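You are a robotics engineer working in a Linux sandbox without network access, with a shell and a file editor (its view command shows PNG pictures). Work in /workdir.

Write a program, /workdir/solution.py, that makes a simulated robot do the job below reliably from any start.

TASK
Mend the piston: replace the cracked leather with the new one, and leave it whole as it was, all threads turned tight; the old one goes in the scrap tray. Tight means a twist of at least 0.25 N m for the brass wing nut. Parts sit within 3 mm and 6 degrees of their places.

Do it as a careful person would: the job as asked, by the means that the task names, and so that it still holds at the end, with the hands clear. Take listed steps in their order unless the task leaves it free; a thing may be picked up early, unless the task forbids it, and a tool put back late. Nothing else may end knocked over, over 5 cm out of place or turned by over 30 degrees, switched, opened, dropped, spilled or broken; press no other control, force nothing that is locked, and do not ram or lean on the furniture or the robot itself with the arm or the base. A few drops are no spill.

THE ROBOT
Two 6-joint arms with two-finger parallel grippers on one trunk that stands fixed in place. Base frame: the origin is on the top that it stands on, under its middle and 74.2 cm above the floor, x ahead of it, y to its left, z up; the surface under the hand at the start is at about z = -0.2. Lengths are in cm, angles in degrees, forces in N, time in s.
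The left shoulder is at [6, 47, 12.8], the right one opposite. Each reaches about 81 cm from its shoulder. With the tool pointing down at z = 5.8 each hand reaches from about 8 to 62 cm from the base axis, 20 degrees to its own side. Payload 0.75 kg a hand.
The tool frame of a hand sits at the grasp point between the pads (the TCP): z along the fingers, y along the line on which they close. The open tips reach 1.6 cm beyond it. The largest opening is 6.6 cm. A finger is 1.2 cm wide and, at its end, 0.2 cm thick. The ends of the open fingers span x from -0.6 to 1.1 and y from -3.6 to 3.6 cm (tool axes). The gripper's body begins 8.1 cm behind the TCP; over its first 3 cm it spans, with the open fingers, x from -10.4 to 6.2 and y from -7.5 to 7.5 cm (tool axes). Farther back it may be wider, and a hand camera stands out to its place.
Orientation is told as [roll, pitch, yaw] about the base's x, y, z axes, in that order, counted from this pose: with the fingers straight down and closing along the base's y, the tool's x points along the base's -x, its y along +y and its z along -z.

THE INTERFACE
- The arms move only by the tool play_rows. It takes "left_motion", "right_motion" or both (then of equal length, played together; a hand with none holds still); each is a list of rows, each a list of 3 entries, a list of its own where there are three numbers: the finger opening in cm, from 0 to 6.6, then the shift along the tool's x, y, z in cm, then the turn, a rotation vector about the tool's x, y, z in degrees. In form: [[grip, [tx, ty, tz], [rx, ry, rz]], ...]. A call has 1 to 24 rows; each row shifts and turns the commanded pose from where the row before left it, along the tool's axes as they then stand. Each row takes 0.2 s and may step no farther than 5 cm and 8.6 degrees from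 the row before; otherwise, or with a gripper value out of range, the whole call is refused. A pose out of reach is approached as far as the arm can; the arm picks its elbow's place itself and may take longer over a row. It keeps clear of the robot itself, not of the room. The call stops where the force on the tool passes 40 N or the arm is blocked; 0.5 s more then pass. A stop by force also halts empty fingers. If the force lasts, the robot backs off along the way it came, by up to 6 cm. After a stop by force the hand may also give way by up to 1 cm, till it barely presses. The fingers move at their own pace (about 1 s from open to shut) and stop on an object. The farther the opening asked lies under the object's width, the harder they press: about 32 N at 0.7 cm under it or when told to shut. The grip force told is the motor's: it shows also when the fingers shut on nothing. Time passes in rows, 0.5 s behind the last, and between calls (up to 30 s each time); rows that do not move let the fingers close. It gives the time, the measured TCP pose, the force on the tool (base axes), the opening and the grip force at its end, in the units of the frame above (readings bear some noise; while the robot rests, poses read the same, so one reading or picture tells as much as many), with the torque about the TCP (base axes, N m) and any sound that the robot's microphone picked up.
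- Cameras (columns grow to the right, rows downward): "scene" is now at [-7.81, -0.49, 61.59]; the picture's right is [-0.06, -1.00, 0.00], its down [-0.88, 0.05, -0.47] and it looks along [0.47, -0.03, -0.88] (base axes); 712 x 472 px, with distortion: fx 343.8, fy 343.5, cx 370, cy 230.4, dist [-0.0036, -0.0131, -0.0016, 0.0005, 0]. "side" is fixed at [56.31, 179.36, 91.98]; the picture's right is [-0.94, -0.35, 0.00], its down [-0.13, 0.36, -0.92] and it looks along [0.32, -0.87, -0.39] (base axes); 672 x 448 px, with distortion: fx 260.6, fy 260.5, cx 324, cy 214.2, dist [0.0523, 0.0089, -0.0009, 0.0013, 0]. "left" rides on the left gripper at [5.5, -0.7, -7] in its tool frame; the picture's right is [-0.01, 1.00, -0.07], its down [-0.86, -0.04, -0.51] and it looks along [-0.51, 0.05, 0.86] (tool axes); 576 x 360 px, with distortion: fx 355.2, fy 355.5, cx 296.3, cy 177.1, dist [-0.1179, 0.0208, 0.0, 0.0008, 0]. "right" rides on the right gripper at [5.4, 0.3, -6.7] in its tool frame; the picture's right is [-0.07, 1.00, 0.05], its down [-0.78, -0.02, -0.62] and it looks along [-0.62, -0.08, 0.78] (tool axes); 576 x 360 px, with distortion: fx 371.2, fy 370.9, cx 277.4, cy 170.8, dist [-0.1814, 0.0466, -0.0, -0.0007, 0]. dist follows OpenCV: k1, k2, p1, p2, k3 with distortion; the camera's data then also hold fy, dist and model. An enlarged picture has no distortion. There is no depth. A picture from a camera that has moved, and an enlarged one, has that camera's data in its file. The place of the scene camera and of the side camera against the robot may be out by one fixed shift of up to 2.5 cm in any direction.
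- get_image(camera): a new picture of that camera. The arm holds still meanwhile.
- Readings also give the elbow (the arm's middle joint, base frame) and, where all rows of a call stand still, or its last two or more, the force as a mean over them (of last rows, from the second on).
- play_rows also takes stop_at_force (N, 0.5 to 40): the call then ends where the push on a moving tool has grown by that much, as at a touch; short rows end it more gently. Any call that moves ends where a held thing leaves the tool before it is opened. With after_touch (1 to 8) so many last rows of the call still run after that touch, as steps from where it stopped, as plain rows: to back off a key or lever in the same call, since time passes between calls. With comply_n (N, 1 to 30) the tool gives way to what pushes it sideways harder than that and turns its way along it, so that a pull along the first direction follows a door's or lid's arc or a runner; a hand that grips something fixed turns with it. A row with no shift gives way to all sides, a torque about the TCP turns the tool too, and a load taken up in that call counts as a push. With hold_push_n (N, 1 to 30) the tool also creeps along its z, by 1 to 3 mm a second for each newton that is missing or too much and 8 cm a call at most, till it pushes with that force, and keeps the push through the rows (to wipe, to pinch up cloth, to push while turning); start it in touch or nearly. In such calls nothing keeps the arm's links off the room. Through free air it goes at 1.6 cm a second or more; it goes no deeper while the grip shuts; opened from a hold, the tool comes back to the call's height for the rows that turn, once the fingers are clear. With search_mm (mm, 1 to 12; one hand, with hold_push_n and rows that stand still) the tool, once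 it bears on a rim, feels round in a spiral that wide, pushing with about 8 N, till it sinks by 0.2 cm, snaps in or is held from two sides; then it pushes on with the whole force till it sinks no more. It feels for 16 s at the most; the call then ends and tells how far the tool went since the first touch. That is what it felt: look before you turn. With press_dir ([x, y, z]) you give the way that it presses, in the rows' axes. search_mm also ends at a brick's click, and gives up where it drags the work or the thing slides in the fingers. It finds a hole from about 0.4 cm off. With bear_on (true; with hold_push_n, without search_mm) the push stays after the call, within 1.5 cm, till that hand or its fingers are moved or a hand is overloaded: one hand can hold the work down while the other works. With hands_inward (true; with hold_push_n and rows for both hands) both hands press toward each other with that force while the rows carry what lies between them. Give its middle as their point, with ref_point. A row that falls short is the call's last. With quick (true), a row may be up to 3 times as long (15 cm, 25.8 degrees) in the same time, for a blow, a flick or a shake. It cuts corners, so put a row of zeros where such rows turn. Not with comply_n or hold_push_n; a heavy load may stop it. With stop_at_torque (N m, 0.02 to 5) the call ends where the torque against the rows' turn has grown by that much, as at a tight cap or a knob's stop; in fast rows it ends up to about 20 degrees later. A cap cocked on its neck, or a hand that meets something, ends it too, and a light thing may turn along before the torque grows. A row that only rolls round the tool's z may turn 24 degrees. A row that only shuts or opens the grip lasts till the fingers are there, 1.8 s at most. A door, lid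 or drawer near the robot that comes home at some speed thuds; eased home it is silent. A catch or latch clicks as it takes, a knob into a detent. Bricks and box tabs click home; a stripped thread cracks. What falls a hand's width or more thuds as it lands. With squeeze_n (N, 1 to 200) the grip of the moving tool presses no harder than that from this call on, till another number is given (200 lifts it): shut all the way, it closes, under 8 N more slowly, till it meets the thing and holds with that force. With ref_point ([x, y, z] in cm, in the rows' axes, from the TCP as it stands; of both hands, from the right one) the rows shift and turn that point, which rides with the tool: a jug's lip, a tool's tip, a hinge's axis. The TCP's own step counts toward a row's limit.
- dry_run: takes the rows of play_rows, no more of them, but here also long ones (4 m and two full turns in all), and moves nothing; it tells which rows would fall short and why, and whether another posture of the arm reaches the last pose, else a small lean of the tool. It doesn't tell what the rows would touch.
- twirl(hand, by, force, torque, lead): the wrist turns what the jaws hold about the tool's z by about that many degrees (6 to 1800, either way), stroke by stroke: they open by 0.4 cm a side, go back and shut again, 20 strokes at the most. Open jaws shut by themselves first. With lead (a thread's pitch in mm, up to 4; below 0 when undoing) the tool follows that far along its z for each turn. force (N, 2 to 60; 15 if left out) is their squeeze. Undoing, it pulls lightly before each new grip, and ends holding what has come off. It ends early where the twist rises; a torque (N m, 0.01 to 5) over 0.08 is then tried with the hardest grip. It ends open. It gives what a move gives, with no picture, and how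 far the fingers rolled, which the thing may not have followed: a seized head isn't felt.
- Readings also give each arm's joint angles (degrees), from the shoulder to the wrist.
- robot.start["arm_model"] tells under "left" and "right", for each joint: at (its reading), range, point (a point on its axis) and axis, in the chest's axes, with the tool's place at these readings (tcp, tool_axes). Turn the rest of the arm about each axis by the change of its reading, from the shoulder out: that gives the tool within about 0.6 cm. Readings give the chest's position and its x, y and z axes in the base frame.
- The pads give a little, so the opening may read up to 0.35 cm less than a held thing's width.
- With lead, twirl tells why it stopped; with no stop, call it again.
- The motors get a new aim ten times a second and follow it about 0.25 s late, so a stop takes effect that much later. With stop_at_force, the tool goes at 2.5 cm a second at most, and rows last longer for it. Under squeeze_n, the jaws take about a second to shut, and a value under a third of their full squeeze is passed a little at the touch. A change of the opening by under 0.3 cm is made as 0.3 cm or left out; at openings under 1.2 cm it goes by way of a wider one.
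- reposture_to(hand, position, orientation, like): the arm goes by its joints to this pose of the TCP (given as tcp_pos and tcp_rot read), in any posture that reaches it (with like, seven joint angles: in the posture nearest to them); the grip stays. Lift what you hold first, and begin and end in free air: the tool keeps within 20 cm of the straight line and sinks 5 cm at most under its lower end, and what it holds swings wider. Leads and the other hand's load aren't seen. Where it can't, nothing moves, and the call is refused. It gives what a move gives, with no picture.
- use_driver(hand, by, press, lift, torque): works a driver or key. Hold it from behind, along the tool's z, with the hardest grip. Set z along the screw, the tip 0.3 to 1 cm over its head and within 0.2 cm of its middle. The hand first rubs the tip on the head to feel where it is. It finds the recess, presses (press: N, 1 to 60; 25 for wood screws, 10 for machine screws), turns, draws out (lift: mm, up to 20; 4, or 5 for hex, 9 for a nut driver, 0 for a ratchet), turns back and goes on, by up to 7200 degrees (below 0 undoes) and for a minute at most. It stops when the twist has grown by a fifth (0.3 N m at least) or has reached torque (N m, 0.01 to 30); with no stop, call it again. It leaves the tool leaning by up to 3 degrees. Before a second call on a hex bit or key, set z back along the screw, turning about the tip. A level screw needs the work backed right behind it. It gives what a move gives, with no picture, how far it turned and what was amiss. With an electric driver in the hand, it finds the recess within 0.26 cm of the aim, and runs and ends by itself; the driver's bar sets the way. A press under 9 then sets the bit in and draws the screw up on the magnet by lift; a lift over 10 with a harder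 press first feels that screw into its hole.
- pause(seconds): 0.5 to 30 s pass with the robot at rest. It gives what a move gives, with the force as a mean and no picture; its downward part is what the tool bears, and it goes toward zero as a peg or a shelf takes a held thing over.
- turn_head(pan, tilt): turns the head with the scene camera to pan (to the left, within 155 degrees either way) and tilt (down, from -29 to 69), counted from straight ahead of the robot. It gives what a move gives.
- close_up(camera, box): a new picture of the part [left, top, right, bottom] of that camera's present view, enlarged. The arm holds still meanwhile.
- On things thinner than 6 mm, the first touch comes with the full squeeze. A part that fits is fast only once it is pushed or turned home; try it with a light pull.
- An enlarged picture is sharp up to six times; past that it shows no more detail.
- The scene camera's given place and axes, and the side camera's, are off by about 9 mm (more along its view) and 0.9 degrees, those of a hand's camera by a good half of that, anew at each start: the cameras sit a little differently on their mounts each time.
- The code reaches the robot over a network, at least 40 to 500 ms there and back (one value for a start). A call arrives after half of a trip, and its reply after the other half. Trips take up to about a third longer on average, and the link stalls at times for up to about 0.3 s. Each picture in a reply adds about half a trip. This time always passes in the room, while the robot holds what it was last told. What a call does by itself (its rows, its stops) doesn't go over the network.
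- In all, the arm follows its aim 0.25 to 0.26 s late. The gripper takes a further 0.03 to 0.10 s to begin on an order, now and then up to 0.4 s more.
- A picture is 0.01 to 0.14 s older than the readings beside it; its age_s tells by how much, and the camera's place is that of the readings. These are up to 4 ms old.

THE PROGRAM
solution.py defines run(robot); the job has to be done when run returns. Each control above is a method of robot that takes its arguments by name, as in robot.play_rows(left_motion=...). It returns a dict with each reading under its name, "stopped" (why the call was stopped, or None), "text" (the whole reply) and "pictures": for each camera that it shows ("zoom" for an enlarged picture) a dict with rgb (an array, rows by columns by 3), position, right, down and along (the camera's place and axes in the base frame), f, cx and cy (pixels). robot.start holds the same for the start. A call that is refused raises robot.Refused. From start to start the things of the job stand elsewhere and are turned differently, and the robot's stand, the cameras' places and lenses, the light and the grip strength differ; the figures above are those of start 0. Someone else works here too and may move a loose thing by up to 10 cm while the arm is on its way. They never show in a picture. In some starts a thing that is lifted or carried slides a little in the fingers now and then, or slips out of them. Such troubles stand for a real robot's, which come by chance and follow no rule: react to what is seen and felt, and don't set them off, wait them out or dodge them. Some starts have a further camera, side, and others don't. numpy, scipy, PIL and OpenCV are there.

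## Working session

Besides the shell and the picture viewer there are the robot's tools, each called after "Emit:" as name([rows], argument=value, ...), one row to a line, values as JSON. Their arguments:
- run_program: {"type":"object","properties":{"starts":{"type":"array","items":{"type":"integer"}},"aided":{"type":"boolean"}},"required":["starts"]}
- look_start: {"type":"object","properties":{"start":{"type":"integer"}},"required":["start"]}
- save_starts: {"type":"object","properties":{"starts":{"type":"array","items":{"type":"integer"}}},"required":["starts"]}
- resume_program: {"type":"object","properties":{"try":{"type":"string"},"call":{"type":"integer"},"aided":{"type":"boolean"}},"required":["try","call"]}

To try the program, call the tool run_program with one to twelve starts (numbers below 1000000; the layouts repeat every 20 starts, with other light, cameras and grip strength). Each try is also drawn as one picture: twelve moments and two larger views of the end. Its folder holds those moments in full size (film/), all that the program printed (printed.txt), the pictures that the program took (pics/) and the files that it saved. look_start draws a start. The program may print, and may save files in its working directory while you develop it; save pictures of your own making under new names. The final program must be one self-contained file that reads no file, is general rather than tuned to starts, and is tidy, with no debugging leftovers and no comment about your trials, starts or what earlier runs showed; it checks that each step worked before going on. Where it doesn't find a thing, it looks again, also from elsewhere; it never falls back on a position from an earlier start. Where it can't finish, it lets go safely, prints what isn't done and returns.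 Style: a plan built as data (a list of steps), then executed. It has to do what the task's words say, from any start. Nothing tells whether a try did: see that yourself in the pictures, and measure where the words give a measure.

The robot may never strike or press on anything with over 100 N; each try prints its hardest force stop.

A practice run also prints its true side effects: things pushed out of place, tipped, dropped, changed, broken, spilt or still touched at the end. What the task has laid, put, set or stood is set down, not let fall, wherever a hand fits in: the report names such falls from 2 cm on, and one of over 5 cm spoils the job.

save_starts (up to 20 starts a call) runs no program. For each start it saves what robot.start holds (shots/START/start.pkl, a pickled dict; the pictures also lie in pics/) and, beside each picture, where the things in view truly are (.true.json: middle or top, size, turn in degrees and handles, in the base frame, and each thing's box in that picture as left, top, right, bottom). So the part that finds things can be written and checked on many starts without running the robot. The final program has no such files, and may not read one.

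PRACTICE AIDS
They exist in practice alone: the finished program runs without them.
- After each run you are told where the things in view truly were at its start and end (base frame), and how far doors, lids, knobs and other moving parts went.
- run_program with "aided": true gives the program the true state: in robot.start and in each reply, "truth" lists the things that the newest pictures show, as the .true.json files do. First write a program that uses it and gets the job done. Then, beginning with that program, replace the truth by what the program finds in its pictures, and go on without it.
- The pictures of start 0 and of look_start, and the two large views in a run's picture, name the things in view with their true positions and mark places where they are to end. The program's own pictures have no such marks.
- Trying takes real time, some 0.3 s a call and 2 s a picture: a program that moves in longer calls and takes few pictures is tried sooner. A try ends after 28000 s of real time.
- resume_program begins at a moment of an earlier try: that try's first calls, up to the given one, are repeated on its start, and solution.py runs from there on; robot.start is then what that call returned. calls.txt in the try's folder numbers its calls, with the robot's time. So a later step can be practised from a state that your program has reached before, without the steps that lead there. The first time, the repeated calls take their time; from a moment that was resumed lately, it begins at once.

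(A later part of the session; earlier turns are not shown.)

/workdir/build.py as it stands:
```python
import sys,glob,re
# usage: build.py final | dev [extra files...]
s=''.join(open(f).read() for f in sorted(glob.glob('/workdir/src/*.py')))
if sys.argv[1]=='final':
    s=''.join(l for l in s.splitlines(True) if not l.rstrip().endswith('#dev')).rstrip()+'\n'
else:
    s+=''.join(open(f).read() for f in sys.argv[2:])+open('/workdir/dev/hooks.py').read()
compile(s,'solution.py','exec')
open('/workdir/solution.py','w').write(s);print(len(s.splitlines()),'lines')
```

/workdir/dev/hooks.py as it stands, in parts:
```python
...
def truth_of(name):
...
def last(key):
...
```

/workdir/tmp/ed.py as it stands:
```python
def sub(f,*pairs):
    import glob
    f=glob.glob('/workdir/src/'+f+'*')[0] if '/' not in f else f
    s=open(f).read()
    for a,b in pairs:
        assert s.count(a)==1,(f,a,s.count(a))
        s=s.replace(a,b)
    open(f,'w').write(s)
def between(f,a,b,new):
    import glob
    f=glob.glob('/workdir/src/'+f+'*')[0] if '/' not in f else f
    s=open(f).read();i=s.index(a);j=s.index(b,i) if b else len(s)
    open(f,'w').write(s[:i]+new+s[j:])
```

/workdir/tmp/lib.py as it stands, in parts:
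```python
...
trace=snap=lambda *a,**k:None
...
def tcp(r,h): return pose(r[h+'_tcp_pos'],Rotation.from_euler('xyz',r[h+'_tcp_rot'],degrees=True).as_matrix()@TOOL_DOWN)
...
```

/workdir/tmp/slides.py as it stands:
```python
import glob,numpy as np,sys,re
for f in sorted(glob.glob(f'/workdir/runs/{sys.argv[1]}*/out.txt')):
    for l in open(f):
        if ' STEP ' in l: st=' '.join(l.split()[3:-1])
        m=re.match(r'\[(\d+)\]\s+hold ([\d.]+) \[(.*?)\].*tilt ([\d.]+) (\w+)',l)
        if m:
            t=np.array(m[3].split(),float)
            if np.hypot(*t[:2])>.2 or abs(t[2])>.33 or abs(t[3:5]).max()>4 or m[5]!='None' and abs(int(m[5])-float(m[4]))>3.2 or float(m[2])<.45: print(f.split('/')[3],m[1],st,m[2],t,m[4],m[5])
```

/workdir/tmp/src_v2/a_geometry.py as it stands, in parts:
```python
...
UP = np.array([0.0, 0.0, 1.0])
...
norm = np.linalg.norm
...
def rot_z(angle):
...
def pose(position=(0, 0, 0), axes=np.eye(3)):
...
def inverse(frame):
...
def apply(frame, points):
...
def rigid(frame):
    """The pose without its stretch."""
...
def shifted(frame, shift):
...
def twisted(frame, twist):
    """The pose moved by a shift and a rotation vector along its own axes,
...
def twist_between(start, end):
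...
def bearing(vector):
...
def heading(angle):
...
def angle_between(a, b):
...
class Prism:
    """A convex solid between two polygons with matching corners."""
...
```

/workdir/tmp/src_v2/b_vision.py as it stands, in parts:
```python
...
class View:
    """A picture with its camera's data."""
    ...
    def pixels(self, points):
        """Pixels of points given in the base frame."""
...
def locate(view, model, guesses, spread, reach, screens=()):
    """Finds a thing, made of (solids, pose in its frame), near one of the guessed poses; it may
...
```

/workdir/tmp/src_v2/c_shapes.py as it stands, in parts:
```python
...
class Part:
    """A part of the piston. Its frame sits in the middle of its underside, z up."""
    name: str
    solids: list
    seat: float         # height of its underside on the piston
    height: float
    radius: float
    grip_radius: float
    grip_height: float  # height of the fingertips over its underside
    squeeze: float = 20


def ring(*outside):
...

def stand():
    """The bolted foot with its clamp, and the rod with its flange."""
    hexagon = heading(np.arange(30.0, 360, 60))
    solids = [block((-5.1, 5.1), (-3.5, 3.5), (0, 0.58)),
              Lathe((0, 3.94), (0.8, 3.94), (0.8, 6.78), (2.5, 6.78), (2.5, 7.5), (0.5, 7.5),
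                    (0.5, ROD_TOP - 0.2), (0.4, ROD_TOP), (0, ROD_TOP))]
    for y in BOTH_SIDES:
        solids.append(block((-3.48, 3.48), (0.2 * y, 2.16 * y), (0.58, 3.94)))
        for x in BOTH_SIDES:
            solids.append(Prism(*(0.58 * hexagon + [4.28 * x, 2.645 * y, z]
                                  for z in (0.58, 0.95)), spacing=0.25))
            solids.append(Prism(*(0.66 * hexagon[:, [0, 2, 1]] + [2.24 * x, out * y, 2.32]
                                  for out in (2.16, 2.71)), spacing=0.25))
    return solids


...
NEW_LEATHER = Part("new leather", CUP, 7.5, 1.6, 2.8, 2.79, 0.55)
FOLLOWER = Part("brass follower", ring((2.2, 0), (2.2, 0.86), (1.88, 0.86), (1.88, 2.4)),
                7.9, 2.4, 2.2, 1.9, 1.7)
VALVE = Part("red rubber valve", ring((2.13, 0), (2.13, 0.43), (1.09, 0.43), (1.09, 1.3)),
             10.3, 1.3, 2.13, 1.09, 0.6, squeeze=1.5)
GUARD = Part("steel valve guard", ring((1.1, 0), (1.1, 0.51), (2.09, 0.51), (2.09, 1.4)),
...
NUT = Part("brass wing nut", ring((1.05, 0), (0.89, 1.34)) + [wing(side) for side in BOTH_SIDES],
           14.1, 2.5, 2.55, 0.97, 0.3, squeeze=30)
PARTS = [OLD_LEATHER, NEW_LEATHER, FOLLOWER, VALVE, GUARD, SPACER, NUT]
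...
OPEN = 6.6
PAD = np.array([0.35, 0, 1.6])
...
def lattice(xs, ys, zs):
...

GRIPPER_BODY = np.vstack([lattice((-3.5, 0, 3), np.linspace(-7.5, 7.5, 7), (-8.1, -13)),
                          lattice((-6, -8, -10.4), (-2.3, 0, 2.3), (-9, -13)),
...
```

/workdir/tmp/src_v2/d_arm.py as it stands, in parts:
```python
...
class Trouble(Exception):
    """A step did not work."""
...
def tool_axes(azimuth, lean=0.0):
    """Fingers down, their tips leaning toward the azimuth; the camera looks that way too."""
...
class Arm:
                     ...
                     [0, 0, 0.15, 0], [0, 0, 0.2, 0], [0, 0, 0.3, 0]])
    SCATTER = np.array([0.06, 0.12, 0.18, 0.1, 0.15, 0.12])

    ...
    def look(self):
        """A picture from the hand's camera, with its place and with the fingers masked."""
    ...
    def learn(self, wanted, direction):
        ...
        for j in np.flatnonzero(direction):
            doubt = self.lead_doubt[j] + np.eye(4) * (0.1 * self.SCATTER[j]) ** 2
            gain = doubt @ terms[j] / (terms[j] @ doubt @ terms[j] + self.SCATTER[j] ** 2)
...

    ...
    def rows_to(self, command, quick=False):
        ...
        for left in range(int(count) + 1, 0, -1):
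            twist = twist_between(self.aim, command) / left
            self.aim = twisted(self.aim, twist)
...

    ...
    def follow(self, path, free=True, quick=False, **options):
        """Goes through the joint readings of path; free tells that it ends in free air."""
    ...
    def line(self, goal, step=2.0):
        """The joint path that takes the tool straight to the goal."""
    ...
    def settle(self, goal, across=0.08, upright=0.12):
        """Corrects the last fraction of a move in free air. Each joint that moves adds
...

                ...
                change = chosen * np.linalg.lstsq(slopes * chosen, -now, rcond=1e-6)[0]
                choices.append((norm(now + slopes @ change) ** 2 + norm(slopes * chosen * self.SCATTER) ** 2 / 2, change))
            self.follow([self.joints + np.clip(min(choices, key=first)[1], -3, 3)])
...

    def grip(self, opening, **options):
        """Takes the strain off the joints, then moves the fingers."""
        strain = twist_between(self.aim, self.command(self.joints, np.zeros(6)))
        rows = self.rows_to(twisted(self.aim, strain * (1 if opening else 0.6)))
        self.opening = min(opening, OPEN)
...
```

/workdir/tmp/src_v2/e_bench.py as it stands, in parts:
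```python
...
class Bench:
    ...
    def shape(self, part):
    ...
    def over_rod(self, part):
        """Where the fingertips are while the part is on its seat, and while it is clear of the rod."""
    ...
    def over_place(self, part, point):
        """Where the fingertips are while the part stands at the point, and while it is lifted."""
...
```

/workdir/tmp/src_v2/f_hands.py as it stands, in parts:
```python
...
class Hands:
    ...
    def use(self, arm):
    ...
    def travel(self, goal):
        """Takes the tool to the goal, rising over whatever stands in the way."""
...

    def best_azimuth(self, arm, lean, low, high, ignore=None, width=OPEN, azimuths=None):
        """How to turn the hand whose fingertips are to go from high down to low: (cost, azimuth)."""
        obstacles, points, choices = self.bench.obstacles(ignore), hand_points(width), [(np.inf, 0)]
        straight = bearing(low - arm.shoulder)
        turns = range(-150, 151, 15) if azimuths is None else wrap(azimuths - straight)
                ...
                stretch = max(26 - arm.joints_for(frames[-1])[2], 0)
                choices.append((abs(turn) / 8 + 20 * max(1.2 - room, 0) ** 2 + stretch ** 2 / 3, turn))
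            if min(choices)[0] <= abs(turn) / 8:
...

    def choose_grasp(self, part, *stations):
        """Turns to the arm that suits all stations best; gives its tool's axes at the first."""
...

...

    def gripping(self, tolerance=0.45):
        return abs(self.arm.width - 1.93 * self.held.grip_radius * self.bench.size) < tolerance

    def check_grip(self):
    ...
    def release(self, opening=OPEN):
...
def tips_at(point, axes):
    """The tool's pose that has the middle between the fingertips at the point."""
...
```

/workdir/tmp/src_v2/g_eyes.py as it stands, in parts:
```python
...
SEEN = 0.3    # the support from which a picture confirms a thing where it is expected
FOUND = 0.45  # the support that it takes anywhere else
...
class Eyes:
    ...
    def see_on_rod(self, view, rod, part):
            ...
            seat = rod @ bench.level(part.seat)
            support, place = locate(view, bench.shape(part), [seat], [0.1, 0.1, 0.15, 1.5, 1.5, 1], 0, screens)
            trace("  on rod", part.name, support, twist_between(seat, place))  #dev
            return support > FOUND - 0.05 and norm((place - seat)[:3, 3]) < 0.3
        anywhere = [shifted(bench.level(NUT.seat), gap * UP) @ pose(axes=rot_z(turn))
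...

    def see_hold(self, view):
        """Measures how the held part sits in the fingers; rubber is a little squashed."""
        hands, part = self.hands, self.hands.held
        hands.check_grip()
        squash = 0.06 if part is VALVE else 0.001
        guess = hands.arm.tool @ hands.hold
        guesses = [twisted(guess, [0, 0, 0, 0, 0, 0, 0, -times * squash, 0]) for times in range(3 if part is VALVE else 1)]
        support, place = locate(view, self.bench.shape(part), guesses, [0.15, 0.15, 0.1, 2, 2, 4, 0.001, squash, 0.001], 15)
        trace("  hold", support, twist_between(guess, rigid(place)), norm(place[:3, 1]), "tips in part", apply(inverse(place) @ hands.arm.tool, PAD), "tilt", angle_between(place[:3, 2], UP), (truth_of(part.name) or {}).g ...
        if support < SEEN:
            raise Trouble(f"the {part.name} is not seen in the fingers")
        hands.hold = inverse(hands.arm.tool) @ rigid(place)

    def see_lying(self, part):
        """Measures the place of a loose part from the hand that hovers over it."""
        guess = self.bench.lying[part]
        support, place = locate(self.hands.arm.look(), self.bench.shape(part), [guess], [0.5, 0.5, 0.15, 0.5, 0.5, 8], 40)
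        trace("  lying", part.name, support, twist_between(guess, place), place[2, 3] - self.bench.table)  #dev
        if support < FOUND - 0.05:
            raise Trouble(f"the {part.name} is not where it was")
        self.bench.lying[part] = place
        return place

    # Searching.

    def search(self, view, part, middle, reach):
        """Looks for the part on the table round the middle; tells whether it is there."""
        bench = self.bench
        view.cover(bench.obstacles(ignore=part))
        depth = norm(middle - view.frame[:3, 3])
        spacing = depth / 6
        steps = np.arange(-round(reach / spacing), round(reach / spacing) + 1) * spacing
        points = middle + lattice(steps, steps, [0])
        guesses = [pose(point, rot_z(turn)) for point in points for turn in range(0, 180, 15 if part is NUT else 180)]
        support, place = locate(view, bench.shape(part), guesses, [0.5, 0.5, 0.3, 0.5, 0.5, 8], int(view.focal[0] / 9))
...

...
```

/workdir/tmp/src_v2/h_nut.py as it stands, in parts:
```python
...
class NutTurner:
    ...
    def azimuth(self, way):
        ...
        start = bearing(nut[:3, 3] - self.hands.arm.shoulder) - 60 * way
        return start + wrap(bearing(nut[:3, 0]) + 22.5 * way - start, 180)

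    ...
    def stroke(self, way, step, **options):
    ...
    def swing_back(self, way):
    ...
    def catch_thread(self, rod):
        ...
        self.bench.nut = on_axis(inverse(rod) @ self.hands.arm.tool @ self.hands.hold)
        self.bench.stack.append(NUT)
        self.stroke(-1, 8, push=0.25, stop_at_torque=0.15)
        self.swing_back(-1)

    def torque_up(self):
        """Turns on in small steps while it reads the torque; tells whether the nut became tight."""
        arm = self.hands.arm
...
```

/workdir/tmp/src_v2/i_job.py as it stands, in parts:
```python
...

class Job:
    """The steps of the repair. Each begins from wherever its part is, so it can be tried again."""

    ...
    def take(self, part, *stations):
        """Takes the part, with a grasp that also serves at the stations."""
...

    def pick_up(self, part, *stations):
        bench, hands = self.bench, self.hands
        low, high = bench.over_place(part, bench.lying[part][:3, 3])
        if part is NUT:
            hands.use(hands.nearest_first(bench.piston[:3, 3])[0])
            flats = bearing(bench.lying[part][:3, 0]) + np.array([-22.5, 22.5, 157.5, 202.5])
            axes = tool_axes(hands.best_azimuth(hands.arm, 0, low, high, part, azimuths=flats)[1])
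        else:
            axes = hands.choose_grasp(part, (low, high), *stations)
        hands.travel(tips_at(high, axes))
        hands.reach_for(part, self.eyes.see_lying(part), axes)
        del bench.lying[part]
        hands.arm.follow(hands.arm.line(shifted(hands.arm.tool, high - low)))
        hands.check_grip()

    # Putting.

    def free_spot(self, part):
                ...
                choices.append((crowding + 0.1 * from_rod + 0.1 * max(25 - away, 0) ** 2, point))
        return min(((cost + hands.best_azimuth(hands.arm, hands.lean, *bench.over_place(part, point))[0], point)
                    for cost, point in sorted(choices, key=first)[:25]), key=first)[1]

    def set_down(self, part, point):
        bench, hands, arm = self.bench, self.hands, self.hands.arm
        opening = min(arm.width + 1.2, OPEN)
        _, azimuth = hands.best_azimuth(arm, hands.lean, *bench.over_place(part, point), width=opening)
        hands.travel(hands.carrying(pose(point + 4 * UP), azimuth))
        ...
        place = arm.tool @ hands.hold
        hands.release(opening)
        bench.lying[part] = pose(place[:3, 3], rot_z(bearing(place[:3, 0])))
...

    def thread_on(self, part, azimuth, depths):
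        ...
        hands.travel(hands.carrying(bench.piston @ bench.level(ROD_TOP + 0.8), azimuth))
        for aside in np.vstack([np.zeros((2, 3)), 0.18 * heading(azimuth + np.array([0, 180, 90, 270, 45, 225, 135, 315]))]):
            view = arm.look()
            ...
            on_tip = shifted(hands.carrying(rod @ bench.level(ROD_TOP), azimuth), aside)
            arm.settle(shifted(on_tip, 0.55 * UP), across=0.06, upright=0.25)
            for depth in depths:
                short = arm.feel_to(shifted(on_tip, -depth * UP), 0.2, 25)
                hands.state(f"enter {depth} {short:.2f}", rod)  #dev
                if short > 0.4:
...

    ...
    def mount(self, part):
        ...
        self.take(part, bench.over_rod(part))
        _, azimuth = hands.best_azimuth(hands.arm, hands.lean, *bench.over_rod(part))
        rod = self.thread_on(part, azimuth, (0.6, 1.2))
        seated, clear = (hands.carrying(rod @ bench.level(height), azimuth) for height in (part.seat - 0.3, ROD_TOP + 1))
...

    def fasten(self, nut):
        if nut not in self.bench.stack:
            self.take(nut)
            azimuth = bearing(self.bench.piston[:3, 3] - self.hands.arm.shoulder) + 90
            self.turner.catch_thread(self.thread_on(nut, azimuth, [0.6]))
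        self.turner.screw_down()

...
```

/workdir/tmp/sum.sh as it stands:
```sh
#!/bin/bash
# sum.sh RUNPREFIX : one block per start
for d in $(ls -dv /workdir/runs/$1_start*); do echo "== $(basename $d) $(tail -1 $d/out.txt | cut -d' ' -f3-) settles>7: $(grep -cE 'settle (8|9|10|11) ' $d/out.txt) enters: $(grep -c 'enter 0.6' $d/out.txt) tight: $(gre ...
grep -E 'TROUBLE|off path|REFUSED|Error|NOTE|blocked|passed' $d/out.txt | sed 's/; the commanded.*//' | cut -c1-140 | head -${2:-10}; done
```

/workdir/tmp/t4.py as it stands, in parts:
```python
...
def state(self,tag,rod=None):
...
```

View /workdir/tmp/a.jpg

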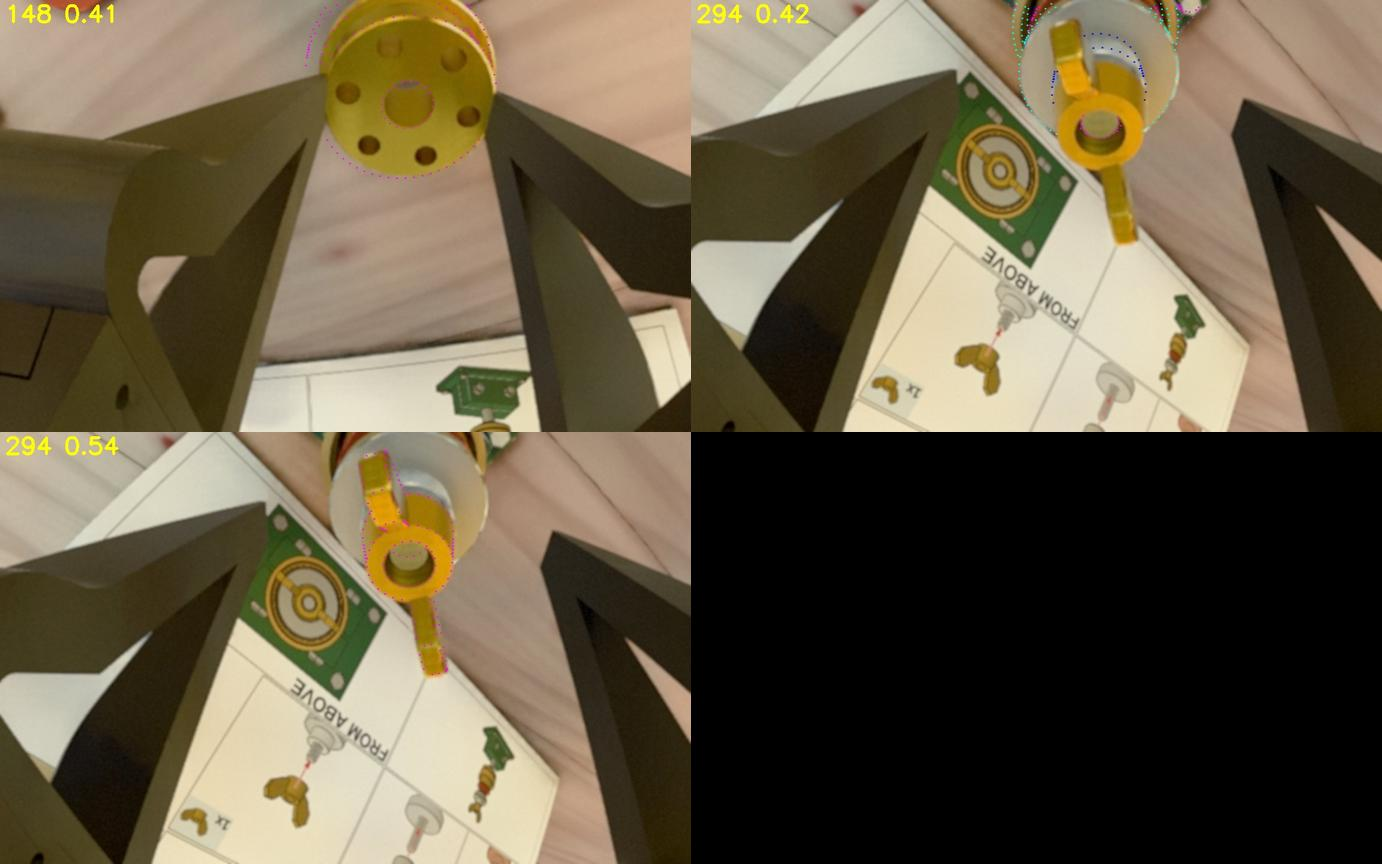

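```bash
cd /workdir/tmp && python - <<'E'
from ed import *
sub('c_',('''    squeeze: float = 20
''','''    period: int = 0     # the turn after which it looks the same; 0 if it is plain round

    @property
    def turns(self):
        """The turns about z that are worth trying in a search."""
        return range(0, self.period or 1, 12)
'''),
('''def stand():''','''def port(angle):
    corners = 0.28 * heading(np.arange(0.0, 360, 45)) + 1.355 * heading(angle)
    return Prism(corners + 2.2 * UP, corners + 2.4 * UP)


def stand():'''),
('''FOLLOWER = Part("brass follower", ring((2.2, 0), (2.2, 0.86), (1.88, 0.86), (1.88, 2.4)),
                7.9, 2.4, 2.2, 1.9, 1.7)''','''PORTS = [port(angle) for angle in np.arange(0.0, 360, 60)]
FOLLOWER = Part("brass follower", ring((2.2, 0), (2.2, 0.86), (1.88, 0.86), (1.88, 2.4)) + PORTS,
                7.9, 2.4, 2.2, 1.9, 1.7, period=60)'''),
(", squeeze=1.5)",")"),("squeeze=30)","period=180)"))
between('c_','GRIPPER_BODY =',None,'''def grid(x, y, zs):
    """Points at most 1.5 cm apart over the ranges of x and y, at the heights zs."""
    return lattice(*(np.linspace(a, b, 2 + int(abs(b - a) / 1.5)) for a, b in (x, y)), zs)


GRIPPER_BODY = np.vstack([grid((-3.5, 3), (-7.5, 7.5), (-8.1, -13)),
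                          grid((-10.4, -5), (-2.3, 2.3), (-9, -13)),
                          grid((4.5, 7), (-1.8, 1.8), (-6.3, -10)),
                          lattice((-4, 4), (-4, 4), (-17, -23))])


def hand_points(width):
    """Points on the outside of a hand, in the tool's frame."""
    sections = [((-0.2, 0.9), 0.2, 1.6), ((-0.7, 1.2), 0.9, 0), ((-1.3, 1.5), 1.6, -1.5),
                ((-2, 3.1), 2.8, -3.8), ((-3, 3.1), 2.8, -6)]
    one_finger = np.vstack([grid(x, (width / 2, width / 2 + thick), [z]) for x, thick, z in sections])
    return np.vstack([GRIPPER_BODY, one_finger, one_finger * [1, -1, 1]])


''')
sub('d_',("SCATTER = np.array([0.06, 0.12, 0.18, 0.1, 0.15, 0.12])","SCATTER = np.array([0.1, 0.17, 0.26, 0.12, 0.2, 0.16])"),
("twist = twist_between(self.aim, command) / left","twist = (twist_between(self.aim, command) / left).round(2)  # as the robot rounds them"),
("(0.1 * self.SCATTER[j])","(0.05 * self.SCATTER[j])"),
("norm(slopes * chosen * self.SCATTER) ** 2 / 2","norm(slopes * chosen * self.SCATTER) ** 2 / 4"))
between('f_','    def choose_grasp(','    def gripping(','''    def choose_grasp(self, part, station, *later, azimuths=None):
        """Turns to the arm that best suits this station and the later ones; gives its tool's axes here."""
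        choices = [(np.inf, None, 0, 0)]
        for lean, arm in product(range(0, 43, 6), self.arms):
            cost = lean * (20 if part is NUT else 1) + 10 * (arm is not self.arm)
            if cost < min(choices, key=first)[0]:
                here, azimuth = self.best_azimuth(arm, lean, part, *station, azimuths)
                cost += here + sum(self.best_azimuth(arm, lean, part, *other)[0] for other in later)
                choices.append((cost, arm, lean, azimuth))
        cost, arm, lean, azimuth = min(choices, key=first)
        if arm is None:
            raise Trouble(f"no hand can get at the {part.name}")
        trace("  grasp", arm.name, lean, azimuth - bearing(station[0] - arm.shoulder), cost)  #dev
        self.use(arm)
        arm.opening = self.opening_for(part)
        return tool_axes(azimuth, lean)

    def opening_for(self, part):
        return min(2 * part.radius * self.bench.size + 2.5, OPEN)

    def reach_for(self, part, place, axes):
        """Lowers the open fingers round the part, and grips it."""
        arm, size = self.arm, self.bench.size
        goal = tips_at(apply(place, part.grip_height * size * UP), axes)
        if arm.width / 2 - part.grip_radius * size < 0.8:
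            above = shifted(goal, (part.height - part.grip_height + 0.5) * size * UP)
            arm.follow(arm.line(above))
            arm.settle(above, upright=0.3)
        arm.follow(arm.line(goal, 1.2))
        if (arm.tool - goal)[2, 3] > 0.7:
            raise Trouble(f"something keeps the fingers off the {part.name}")
        arm.settle(goal, across=0.12)
        self.close_on(part, place)

    def close_on(self, part, place):
        """Grips the part that is at that place, and checks its width."""
        if part is VALVE and part not in self.bench.stack:  # lightly, so that its hole stays round
            self.arm.grip(2 * part.grip_radius * self.bench.size - 0.3)
        else:
            self.arm.grip(0, squeeze_n={NUT: 30, VALVE: 15}.get(part, 20))
        trace("  gripped", part.name, self.arm.width / 2 / self.bench.size, apply(inverse(place) @ self.arm.tool, PAD), last(self.arm.name + "_grasp_force"))  #dev
        self.held, self.hold = part, inverse(self.arm.tool) @ place
        self.hold[1, 3] = 0
        if not part.period:
            self.hold = self.hold @ pose(axes=rot_z(bearing(self.hold[1]) - 90))
        self.check_grip()

''')
sub('f_',('''    def best_azimuth(self, arm, lean, low, high, ignore=None, width=OPEN, azimuths=None):
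        """How to turn the hand whose fingertips are to go from high down to low: (cost, azimuth)."""
        obstacles, points, choices = self.bench.obstacles(ignore), hand_points(width), [(np.inf, 0)]
''','''    def best_azimuth(self, arm, lean, part, low, high, azimuths=None):
        """How to turn the hand whose fingertips go from high down to low, at the part: (cost, azimuth)."""
        obstacles, points, choices = self.bench.obstacles(part), hand_points(self.opening_for(part)), [(np.inf, 0)]
'''),
('''                choices.append((abs(turn) / 8 +''','''                if room > -0.3:
                    choices.append((abs(turn) / 8 +'''))
sub('d_',("strain * (1 if opening else 0.6)","strain * (1 if opening > self.width else 0.6)"))
between('g_','    def see_hold(','    # Searching.','''    def see_hold(self, view):
        """Measures how the held part sits in the fingers. It may have slid, and rubber is a little squashed."""
        hands, part = self.hands, self.hands.held
        hands.check_grip()
        squash = 0.06 if part is VALVE else 0.001
        pads = hands.arm.tool @ pose(PAD)
        hold = twisted(shifted(hands.hold, -PAD), [0, 0, 0, 0, 0, 0, 0, -squash, 0])
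        fits = []
        for slides, tilts in (((0, 0.2), [0]), ((-0.3, 0, 0.3, 0.6), range(-30, 31, 6))):
            guesses = [twisted(pads, [0, 0, slide, 0, tilt, 0]) @ hold for slide, tilt in product(slides, tilts)]
            fits.append(locate(view, self.bench.shape(part), guesses, [0.15, 0.15, 0.1, 2, 2, 4, 0.001, squash, 0.001], 8 * len(slides)))
            support, place = max(fits, key=first)
            if support > 0.55:
                break
        trace("  hold", support, twist_between(hands.arm.tool @ hands.hold, rigid(place)), norm(place[:3, 1]), "tips in part", apply(inverse(place) @ hands.arm.tool, PAD), "tilt", angle_between(place[:3, 2], UP), (truth_of(part.name) or {}).get("tilt"), len(fits))  #dev
        if support < SEEN:
            raise Trouble(f"the {part.name} is not seen in the fingers")
        hands.hold = inverse(hands.arm.tool) @ rigid(place)

    def see_lying(self, part):
        """Measures the place of a loose part from the hand over it; tells how far off it was thought to be."""
        guess = self.bench.lying[part]
        support, place = locate(self.hands.arm.look(), self.bench.shape(part), [guess @ pose(axes=rot_z(turn)) for turn in part.turns],
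                                [0.5, 0.5, 0.15, 0.5, 0.5, 8], 80)
        trace("  lying", part.name, support, twist_between(guess, place), place[2, 3] - self.bench.table)  #dev
        if support < FOUND - 0.05:
            raise Trouble(f"the {part.name} is not where it was")
        self.bench.lying[part] = place
        return norm((place - guess)[:2, 3])

''')
sub('g_',("for turn in range(0, 180, 15 if part is NUT else 180)]","for turn in part.turns]"),
('''bench.shape(part), [seat], [0.1, 0.1, 0.15, 1.5, 1.5, 1], 0, screens)''','''bench.shape(part), [seat @ pose(axes=rot_z(turn)) for turn in part.turns], [0.1, 0.1, 0.15, 1.5, 1.5, 5], 0, screens)'''),
("norm((place - seat)[:3, 3]) < 0.3","norm((place - seat)[:3, 3] / [0.3, 0.3, 0.5]) < 1"))
between('i_','    def pick_up(','    # Putting.','''    def pick_up(self, part, *stations):
        bench, hands = self.bench, self.hands
        for _ in range(3):
            place = bench.lying[part]
            low, high = bench.over_place(part, place[:3, 3])
            flats = bearing(place[:3, 0]) + np.array([-FLAT, FLAT, 180 - FLAT, 180 + FLAT])
            axes = hands.choose_grasp(part, (low, high), *stations, azimuths=flats if part is NUT else None)
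            hands.travel(tips_at(high, axes))
            if self.eyes.see_lying(part) < 1:
                break
        hands.reach_for(part, bench.lying[part], axes)
        del bench.lying[part]
        hands.arm.follow(hands.arm.line(shifted(hands.arm.tool, high - low)))
        hands.check_grip()

''')
sub('h_',("TIGHT =","FLAT = 22.5   # the hub has flats that lie at this angle to the wings\nTIGHT ="),("+ 22.5 * way","+ FLAT * way"),
('''        self.bench.stack.append(NUT)
        self.stroke(-1, 8, push=0.25, stop_at_torque=0.15)
        self.swing_back(-1)
''','''        self.bench.stack.append(NUT)
        if self.hands.lean < 4:
            self.stroke(-1, 8, push=0.25, stop_at_torque=0.15)
        self.hands.release()
        self.hands.arm.follow(self.hands.arm.line(shifted(self.hands.arm.tool, UP)))
'''))
sub('i_',("hands.best_azimuth(hands.arm, hands.lean, *bench.over_place(part, point))[0]","hands.best_azimuth(hands.arm, hands.lean, part, *bench.over_place(part, point))[0]"),
("hands.best_azimuth(arm, hands.lean, *bench.over_place(part, point), width=opening)","hands.best_azimuth(arm, hands.lean, part, *bench.over_place(part, point))"),
("        opening = min(arm.width + 1.2, OPEN)\n",""),("hands.release(opening)","hands.release(arm.width + 1.2)"),
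("np.vstack([np.zeros((2, 3)), 0.18 * heading(azimuth + np.array([0, 180, 90, 270, 45, 225, 135, 315]))])","ASIDE @ rot_z(azimuth).T"),
("across=0.06, upright=0.25","across=0.07, upright=0.25"),
('''        _, azimuth = hands.best_azimuth(hands.arm, hands.lean, *bench.over_rod(part))
''','''        as_it_was = bearing(bench.piston[:3, 0]) + bearing(hands.hold[1]) - 90
        _, azimuth = hands.best_azimuth(hands.arm, hands.lean, part, *bench.over_rod(part),
                                        as_it_was + np.arange(0, 360, part.period) if part.period else None)
'''),
('''            self.take(nut)
            azimuth = bearing(self.bench.piston[:3, 3] - self.hands.arm.shoulder) + 90
''','''            self.take(nut, self.bench.over_rod(nut))
            azimuth = bearing(self.bench.piston[:3, 3] - self.hands.arm.shoulder) + 90 * (self.hands.lean < 4)
'''),
('''class Job:''','''# Where, one after another, a part is tried on the rod's tip.
ASIDE = np.vstack([np.zeros((2, 3)), 0.12 * heading([0.0, 180, 90, 270]), 0.2 * heading([45.0, 225, 135, 315])])


class Job:'''),
('''hands.state(f"enter {depth} {short:.2f}", rod)''','''hands.state(f"enter {depth} {short:.2f} {((inverse(rod) @ arm.tool @ hands.hold)[:3, 3] @ rot_z(azimuth - bearing(rod[:3, 0])))[:2]}", rod)'''))
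E
cat > t8.py <<'E'
from lib import *
R=[]
for n in range(40):
    s=pickle.load(open(f'/workdir/shots/{n}/start.pkl','rb'))
    for h in('left','right'):
        v=View(s['pictures'][h]);R.append((int(v.pixels(apply(tcp(s,h),PAD))[1]),n,h[0]))
R.sort();print(R[:8],R[40],R[-5:])
E
python t8.py; cd ..; python build.py dev
```

```text
[(93, 10, 'l'), (97, 11, 'l'), (98, 30, 'r'), (100, 36, 'r'), (101, 17, 'l'), (103, 22, 'r'), (104, 4, 'l'), (105, 14, 'l')] (148, 2, 'r') [(182, 2, 'l'), (182, 15, 'l'), (185, 6, 'r'), (185, 13, 'r'), (186, 5, 'l')]
1752 lines
```

Emit:
run_program(starts=[12,13,14,15,16,17,18,19], aided=true)

```text
start 12: the program ran to its end; ended at 765 s after 358 calls; force stops 0; side effects: none; picture: runs/019_start12/film.png
truly, at the start (base frame, cm): new leather middle [18.1, -12.4, -0.1], turned 129.0 degrees; brass follower middle [25.9, -1.7, 8.6], turned -83.0 degrees; red rubber valve middle [25.9, -1.7, 10.6], turned -83.0 degrees; steel valve guard middle [25.9, -1.7, 12.0], turned -83.0 degrees; white spacer middle [25.9, -1.7, 13.3], turned -83.0 degrees; brass wing nut middle [25.9, -1.7, 15.2], turned -83.0 degrees; cracked leather middle [25.9, -1.7, 7.8], turned -83.0 degrees; scrap tray top [27.4, -24.9, -0.5], turned -73.0 degrees; scrap tray middle [27.4, -24.9, 0.5], turned -73.0 degrees; piston leaflet middle [52.4, -5.0, 13.4], turned -89.0 degrees
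truly, at the end (base frame, cm): new leather middle [26.0, -1.6, 7.8], turned 125.0 degrees; brass follower middle [26.0, -1.6, 8.6], turned -82.0 degrees; red rubber valve middle [26.0, -1.6, 10.6], turned -81.0 degrees; steel valve guard middle [25.9, -1.7, 12.0], turned -80.0 degrees; white spacer middle [25.9, -1.6, 13.3], turned -82.0 degrees; brass wing nut middle [25.9, -1.7, 15.2], turned 34.0 degrees; cracked leather middle [27.5, -24.3, 0.3], turned -103.0 degrees; scrap tray top [27.4, -24.9, -0.5], turned -73.0 degrees; scrap tray middle [27.4, -24.9, 0.5], turned -73.0 degrees; piston leaflet middle [52.4, -5.0, 13.4], turned -89.0 degrees
The piston is mended.

start 13: the program ran to its end; ended at 866 s after 461 calls; force stops 0; side effects: none; picture: runs/019_start13/film.png
truly, at the start (base frame, cm): new leather middle [23.3, 0.2, 0.5], turned -141.0 degrees; brass follower middle [18.8, 8.3, 8.9], turned -85.0 degrees; red rubber valve middle [18.8, 8.3, 10.8], turned -85.0 degrees; steel valve guard middle [18.8, 8.3, 12.2], turned -85.0 degrees; white spacer middle [18.8, 8.3, 13.5], turned -85.0 degrees; brass wing nut middle [18.8, 8.3, 15.3], turned -85.0 degrees; cracked leather middle [18.8, 8.3, 8.1], turned -85.0 degrees; scrap tray top [22.8, -12.8, 0.1], turned -95.0 degrees; scrap tray middle [22.8, -12.8, 1.1], turned -95.0 degrees; piston leaflet middle [47.0, -0.1, 13.5], turned -72.0 degrees
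truly, at the end (base frame, cm): new leather middle [18.8, 8.3, 8.1], turned -143.0 degrees; brass follower middle [18.8, 8.3, 8.9], turned -83.0 degrees; red rubber valve middle [18.8, 8.3, 10.8], turned -81.0 degrees; steel valve guard middle [18.8, 8.4, 12.2], turned -80.0 degrees; white spacer middle [18.8, 8.3, 13.5], turned -84.0 degrees; brass wing nut middle [18.8, 8.3, 15.3], turned 48.0 degrees; cracked leather middle [22.7, -12.4, 0.9], turned -87.0 degrees; scrap tray top [22.8, -12.8, 0.1], turned -95.0 degrees; scrap tray middle [22.8, -12.8, 1.1], turned -95.0 degrees; piston leaflet middle [47.5, 0.4, 13.5], turned -74.0 degrees
put the cracked leather in the tray: something is in the way of the cracked leather
put the cracked leather in the tray: something is in the way of the cracked leather
put on the red rubber valve: stopped in row 2 (left hand): the held thing left the tool; the commanded pose is now the measured one
The piston is mended.

start 14: the program ran to its end; ended at 897 s after 456 calls; force stops 0; side effects: none; picture: runs/019_start14/film.png
truly, at the start (base frame, cm): new leather middle [12.9, 17.6, 0.7], turned 142.0 degrees; brass follower middle [27.5, 3.0, 9.7], turned -91.0 degrees; red rubber valve middle [27.5, 3.0, 11.6], turned -91.0 degrees; steel valve guard middle [27.5, 3.0, 13.1], turned -91.0 degrees; white spacer middle [27.5, 3.0, 14.5], turned -91.0 degrees; brass wing nut middle [27.5, 3.0, 16.4], turned -91.0 degrees; cracked leather middle [27.5, 3.0, 8.8], turned -91.0 degrees; scrap tray top [28.3, -17.1, 0.2], turned -80.0 degrees; scrap tray middle [28.3, -17.1, 1.3], turned -80.0 degrees; piston leaflet middle [53.9, -4.3, 12.4], turned -91.0 degrees
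truly, at the end (base frame, cm): new leather middle [27.6, 2.9, 8.8], turned 159.0 degrees; brass follower middle [27.5, 2.9, 9.7], turned -94.0 degrees; red rubber valve middle [27.5, 2.9, 11.7], turned -99.0 degrees; steel valve guard middle [27.5, 3.1, 13.1], turned -92.0 degrees; white spacer middle [27.5, 3.0, 14.5], turned -93.0 degrees; brass wing nut middle [27.5, 3.0, 16.4], turned -15.0 degrees; cracked leather middle [28.3, -16.6, 1.1], turned -109.0 degrees; scrap tray top [28.3, -17.1, 0.2], turned -80.0 degrees; scrap tray middle [28.3, -17.1, 1.3], turned -80.0 degrees
take off the red rubber valve: the red rubber valve is not in the fingers
put on the red rubber valve: stopped in row 2 (left hand): the held thing left the tool; the commanded pose is now the measured one
The piston is mended.

start 15: the program ran to its end; ended at 738 s after 352 calls; force stops 0; side effects: none; picture: runs/019_start15/film.png
truly, at the start (base frame, cm): new leather middle [11.6, 23.3, 0.3], turned -178.0 degrees; brass follower middle [29.4, 5.1, 8.1], turned -83.0 degrees; red rubber valve middle [29.4, 5.1, 9.9], turned -83.0 degrees; steel valve guard middle [29.4, 5.1, 11.1], turned -83.0 degrees; white spacer middle [29.4, 5.1, 12.3], turned -83.0 degrees; brass wing nut middle [29.4, 5.1, 14.0], turned -83.0 degrees; cracked leather middle [29.4, 5.1, 7.4], turned -83.0 degrees; scrap tray top [32.8, -16.9, 0.0], turned -85.0 degrees; scrap tray middle [32.8, -16.9, 1.1], turned -85.0 degrees; piston leaflet middle [56.0, 3.5, 13.0], turned -73.0 degrees
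truly, at the end (base frame, cm): new leather middle [29.5, 5.1, 7.4], turned -175.0 degrees; brass follower middle [29.4, 5.1, 8.1], turned -84.0 degrees; red rubber valve middle [29.4, 5.1, 9.9], turned -85.0 degrees; steel valve guard middle [29.5, 5.2, 11.1], turned -85.0 degrees; white spacer middle [29.5, 5.1, 12.3], turned -85.0 degrees; brass wing nut middle [29.4, 5.1, 14.0], turned 53.0 degrees; cracked leather middle [32.7, -16.1, 0.8], turned -100.0 degrees; scrap tray top [32.8, -16.9, 0.0], turned -85.0 degrees; scrap tray middle [32.8, -16.9, 1.1], turned -85.0 degrees
put on the new leather: the new leather is not where it was
The piston is mended.

start 16: the program ran to its end; ended at 855 s after 385 calls; force stops 0; side effects: none; picture: runs/019_start16/film.png
truly, at the start (base frame, cm): new leather middle [34.3, -2.2, 0.6], turned 25.0 degrees; brass follower middle [24.4, 8.4, 8.5], turned -85.0 degrees; red rubber valve middle [24.4, 8.4, 10.3], turned -85.0 degrees; steel valve guard middle [24.4, 8.4, 11.6], turned -85.0 degrees; white spacer middle [24.4, 8.4, 12.7], turned -85.0 degrees; brass wing nut middle [24.4, 8.4, 14.5], turned -85.0 degrees; cracked leather middle [24.4, 8.4, 7.8], turned -85.0 degrees; scrap tray top [27.8, -12.1, 0.2], turned -67.0 degrees; scrap tray middle [27.8, -12.1, 1.2], turned -67.0 degrees; piston leaflet middle [52.0, 2.7, 13.9], turned -89.0 degrees
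truly, at the end (base frame, cm): new leather middle [24.4, 8.4, 7.8], turned 51.0 degrees; brass follower middle [24.4, 8.4, 8.5], turned -86.0 degrees; red rubber valve middle [24.4, 8.4, 10.3], turned -89.0 degrees; steel valve guard middle [24.4, 8.4, 11.6], turned -86.0 degrees; white spacer middle [24.4, 8.4, 12.8], turned -86.0 degrees; brass wing nut middle [24.4, 8.4, 14.5], turned 87.0 degrees; cracked leather middle [27.6, -12.1, 1.0], turned -88.0 degrees; scrap tray top [27.8, -12.1, 0.2], turned -67.0 degrees; scrap tray middle [27.8, -12.1, 1.2], turned -67.0 degrees
The piston is mended.

start 17: the program ran to its end; ended at 656 s after 337 calls; force stops 0; side effects: none; picture: runs/019_start17/film.png
truly, at the start (base frame, cm): new leather middle [11.1, 20.7, -0.2], turned -5.0 degrees; brass follower middle [17.7, 3.2, 8.1], turned -89.0 degrees; red rubber valve middle [17.7, 3.2, 10.0], turned -89.0 degrees; steel valve guard middle [17.7, 3.2, 11.3], turned -89.0 degrees; white spacer middle [17.7, 3.2, 12.6], turned -89.0 degrees; brass wing nut middle [17.7, 3.2, 14.4], turned -89.0 degrees; cracked leather middle [17.7, 3.2, 7.3], turned -89.0 degrees; scrap tray top [17.6, -21.0, -0.6], turned -99.0 degrees; piston leaflet middle [38.5, 5.0, 13.0], turned -95.0 degrees; scrap tray middle [17.6, -21.0, 0.4], turned -99.0 degrees
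truly, at the end (base frame, cm): new leather middle [17.7, 3.2, 7.3], turned -1.0 degrees; brass follower middle [17.7, 3.2, 8.1], turned -88.0 degrees; red rubber valve middle [17.7, 3.2, 10.0], turned -88.0 degrees; steel valve guard middle [17.6, 3.3, 11.3], turned -88.0 degrees; white spacer middle [17.7, 3.3, 12.6], turned -88.0 degrees; brass wing nut middle [17.7, 3.2, 14.4], turned -64.0 degrees; cracked leather middle [17.5, -20.6, 0.2], turned -129.0 degrees; scrap tray top [17.6, -21.0, -0.6], turned -99.0 degrees; scrap tray middle [17.6, -21.0, 0.4], turned -99.0 degrees; piston leaflet middle [38.5, 5.0, 13.0], turned -95.0 degrees
The piston is mended.

start 18: the program ran to its end; ended at 750 s after 354 calls; force stops 0; side effects: none; picture: runs/019_start18/film.png
truly, at the start (base frame, cm): new leather middle [19.4, 18.1, 0.4], turned 140.0 degrees; brass follower middle [18.8, 3.4, 8.1], turned -85.0 degrees; red rubber valve middle [18.8, 3.4, 9.8], turned -85.0 degrees; steel valve guard middle [18.8, 3.4, 11.1], turned -85.0 degrees; white spacer middle [18.8, 3.4, 12.2], turned -85.0 degrees; brass wing nut middle [18.8, 3.4, 13.9], turned -85.0 degrees; cracked leather middle [18.8, 3.4, 7.4], turned -85.0 degrees; scrap tray top [21.7, -17.1, 0.1], turned -97.0 degrees; piston leaflet middle [40.1, 6.2, 12.3], turned -80.0 degrees; scrap tray middle [21.7, -17.1, 1.2], turned -97.0 degrees
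truly, at the end (base frame, cm): new leather middle [18.8, 3.3, 7.4], turned 132.0 degrees; brass follower middle [18.7, 3.4, 8.1], turned -84.0 degrees; red rubber valve middle [18.8, 3.3, 9.8], turned -81.0 degrees; steel valve guard middle [18.8, 3.5, 11.1], turned -84.0 degrees; white spacer middle [18.8, 3.5, 12.2], turned -84.0 degrees; brass wing nut middle [18.8, 3.4, 13.9], turned 87.0 degrees; cracked leather middle [21.4, -16.5, 0.8], turned -99.0 degrees; scrap tray top [21.7, -17.1, 0.1], turned -97.0 degrees; scrap tray middle [21.7, -17.1, 1.2], turned -97.0 degrees; piston leaflet middle [40.1, 6.2, 12.3], turned -80.0 degrees
The piston is mended.

start 19: the program ran to its end; ended at 803 s after 351 calls; force stops 0; side effects: none; picture: runs/019_start19/film.png
truly, at the start (base frame, cm): new leather middle [15.6, 26.5, 0.1], turned 50.0 degrees; brass follower middle [15.8, -2.3, 7.9], turned -83.0 degrees; red rubber valve middle [15.8, -2.3, 9.6], turned -83.0 degrees; steel valve guard middle [15.8, -2.3, 10.9], turned -83.0 degrees; white spacer middle [15.8, -2.3, 12.0], turned -83.0 degrees; brass wing nut middle [15.8, -2.3, 13.7], turned -83.0 degrees; cracked leather middle [15.8, -2.3, 7.1], turned -83.0 degrees; scrap tray top [19.2, -22.7, -0.3], turned -85.0 degrees; piston leaflet middle [41.0, 0.2, 13.4], turned -69.0 degrees; scrap tray middle [19.2, -22.7, 0.7], turned -85.0 degrees
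truly, at the end (base frame, cm): new leather middle [15.8, -2.2, 7.1], turned 36.0 degrees; brass follower middle [15.8, -2.3, 7.9], turned -83.0 degrees; red rubber valve middle [15.8, -2.3, 9.6], turned -83.0 degrees; steel valve guard middle [15.8, -2.2, 10.9], turned -83.0 degrees; white spacer middle [15.8, -2.3, 12.1], turned -85.0 degrees; brass wing nut middle [15.8, -2.3, 13.7], turned 32.0 degrees; cracked leather middle [19.1, -21.9, 0.5], turned -99.0 degrees; scrap tray top [19.2, -22.7, -0.3], turned -85.0 degrees; scrap tray middle [19.2, -22.7, 0.7], turned -85.0 degrees; piston leaflet middle [41.0, 0.2, 13.4], turned -69.0 degrees
The piston is mended.
```

```bash
cd /workdir && tmp/sum.sh 019; python tmp/slides.py 019; python tmp/sup.py 019
```

```text
== 019_start12 calls 359 pics 84 clock 762.8 cpu 47.742 settles>7: 0 enters: 6 tight: 13.0 0.5 0.43
== 019_start13 calls 462 pics 114 clock 864.6 cpu 68.365 settles>7: 0 enters: 13 tight: 13.0 0.42 0.44
[191] TROUBLE something is in the way of the cracked leather
[205] TROUBLE something is in the way of the cracked leather
[264] TROUBLE stopped in row 2 (left hand): the held thing left the tool
== 019_start14 calls 457 pics 102 clock 895.3 cpu 56.683 settles>7: 0 enters: 8 tight: 23.0 0.54 0.49
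[156] TROUBLE the red rubber valve is not in the fingers
[158] NOTE play_rows {'left hand out of reach, approached as far as the arm can': 'row 11 (row 11: joint 5 at its end (1 is at the shoulder)
[159] NOTE play_rows {'left hand out of reach, approached as far as the arm can': 'row 1 (row 1: joint 5 at its end (1 is at the shoulder); 
[257] TROUBLE stopped in row 2 (left hand): the held thing left the tool
== 019_start15 calls 353 pics 88 clock 735.2 cpu 48.928 settles>7: 0 enters: 6 tight: 25.5 0.47 0.41
[176] TROUBLE the new leather is not where it was
== 019_start16 calls 386 pics 86 clock 852.3 cpu 48.705 settles>7: 0 enters: 6 tight: 23.0 0.47 0.39
== 019_start17 calls 338 pics 79 clock 654.4 cpu 45.519 settles>7: 0 enters: 6 tight: 15.5 0.46 0.41
== 019_start18 calls 355 pics 78 clock 746.9 cpu 47.374 settles>7: 1 enters: 6 tight: 28.0 0.48 0.41
== 019_start19 calls 352 pics 84 clock 800.6 cpu 46.83 settles>7: 0 enters: 8 tight: 18.0 0.48 0.41
piston 8 med 0.61 0.59@19.12:9 0.60@19.14:9 0.60@19.18:9 0.61@19.13:9 0.61@19.15:9
calib 52 med 0.56 0.18@19.19:14 0.18@19.14:13 0.25@19.12:14 0.29@19.15:13 0.46@19.19:18
head 8 med 0.60 0.58@19.14:27 0.59@19.18:25 0.59@19.12:28 0.60@19.19:28 0.60@19.15:27
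tray 30 med 0.51 0.45@19.14:28 0.46@19.15:28 0.46@19.13:208 0.46@19.18:26 0.47@19.15:180
search
rod 337 med 0.59 0.42@19.17:305 0.42@19.17:290 0.42@19.17:300 0.42@19.17:274 0.43@19.17:317
nut 214 med 0.61 0.33@19.17:333 0.40@19.16:381 0.40@19.15:348 0.53@19.12:32 0.54@19.17:290
hold 109 med 0.65 0.52@19.15:166 0.52@19.16:188 0.53@19.13:216 0.54@19.13:203 0.54@19.13:189
lying 99 med 0.74 0.05@19.15:176 0.56@19.15:261 0.57@19.19:110 0.57@19.19:262 0.59@19.18:105 0.59@19.15:106 0.60@19.13:365 0.60@19.16:135 0.60@19.17:248
on rod 82 med 0.73 0.56@19.14:164 0.56@19.16:181 0.59@19.15:230 0.60@19.15:159 0.60@19.13:180
```

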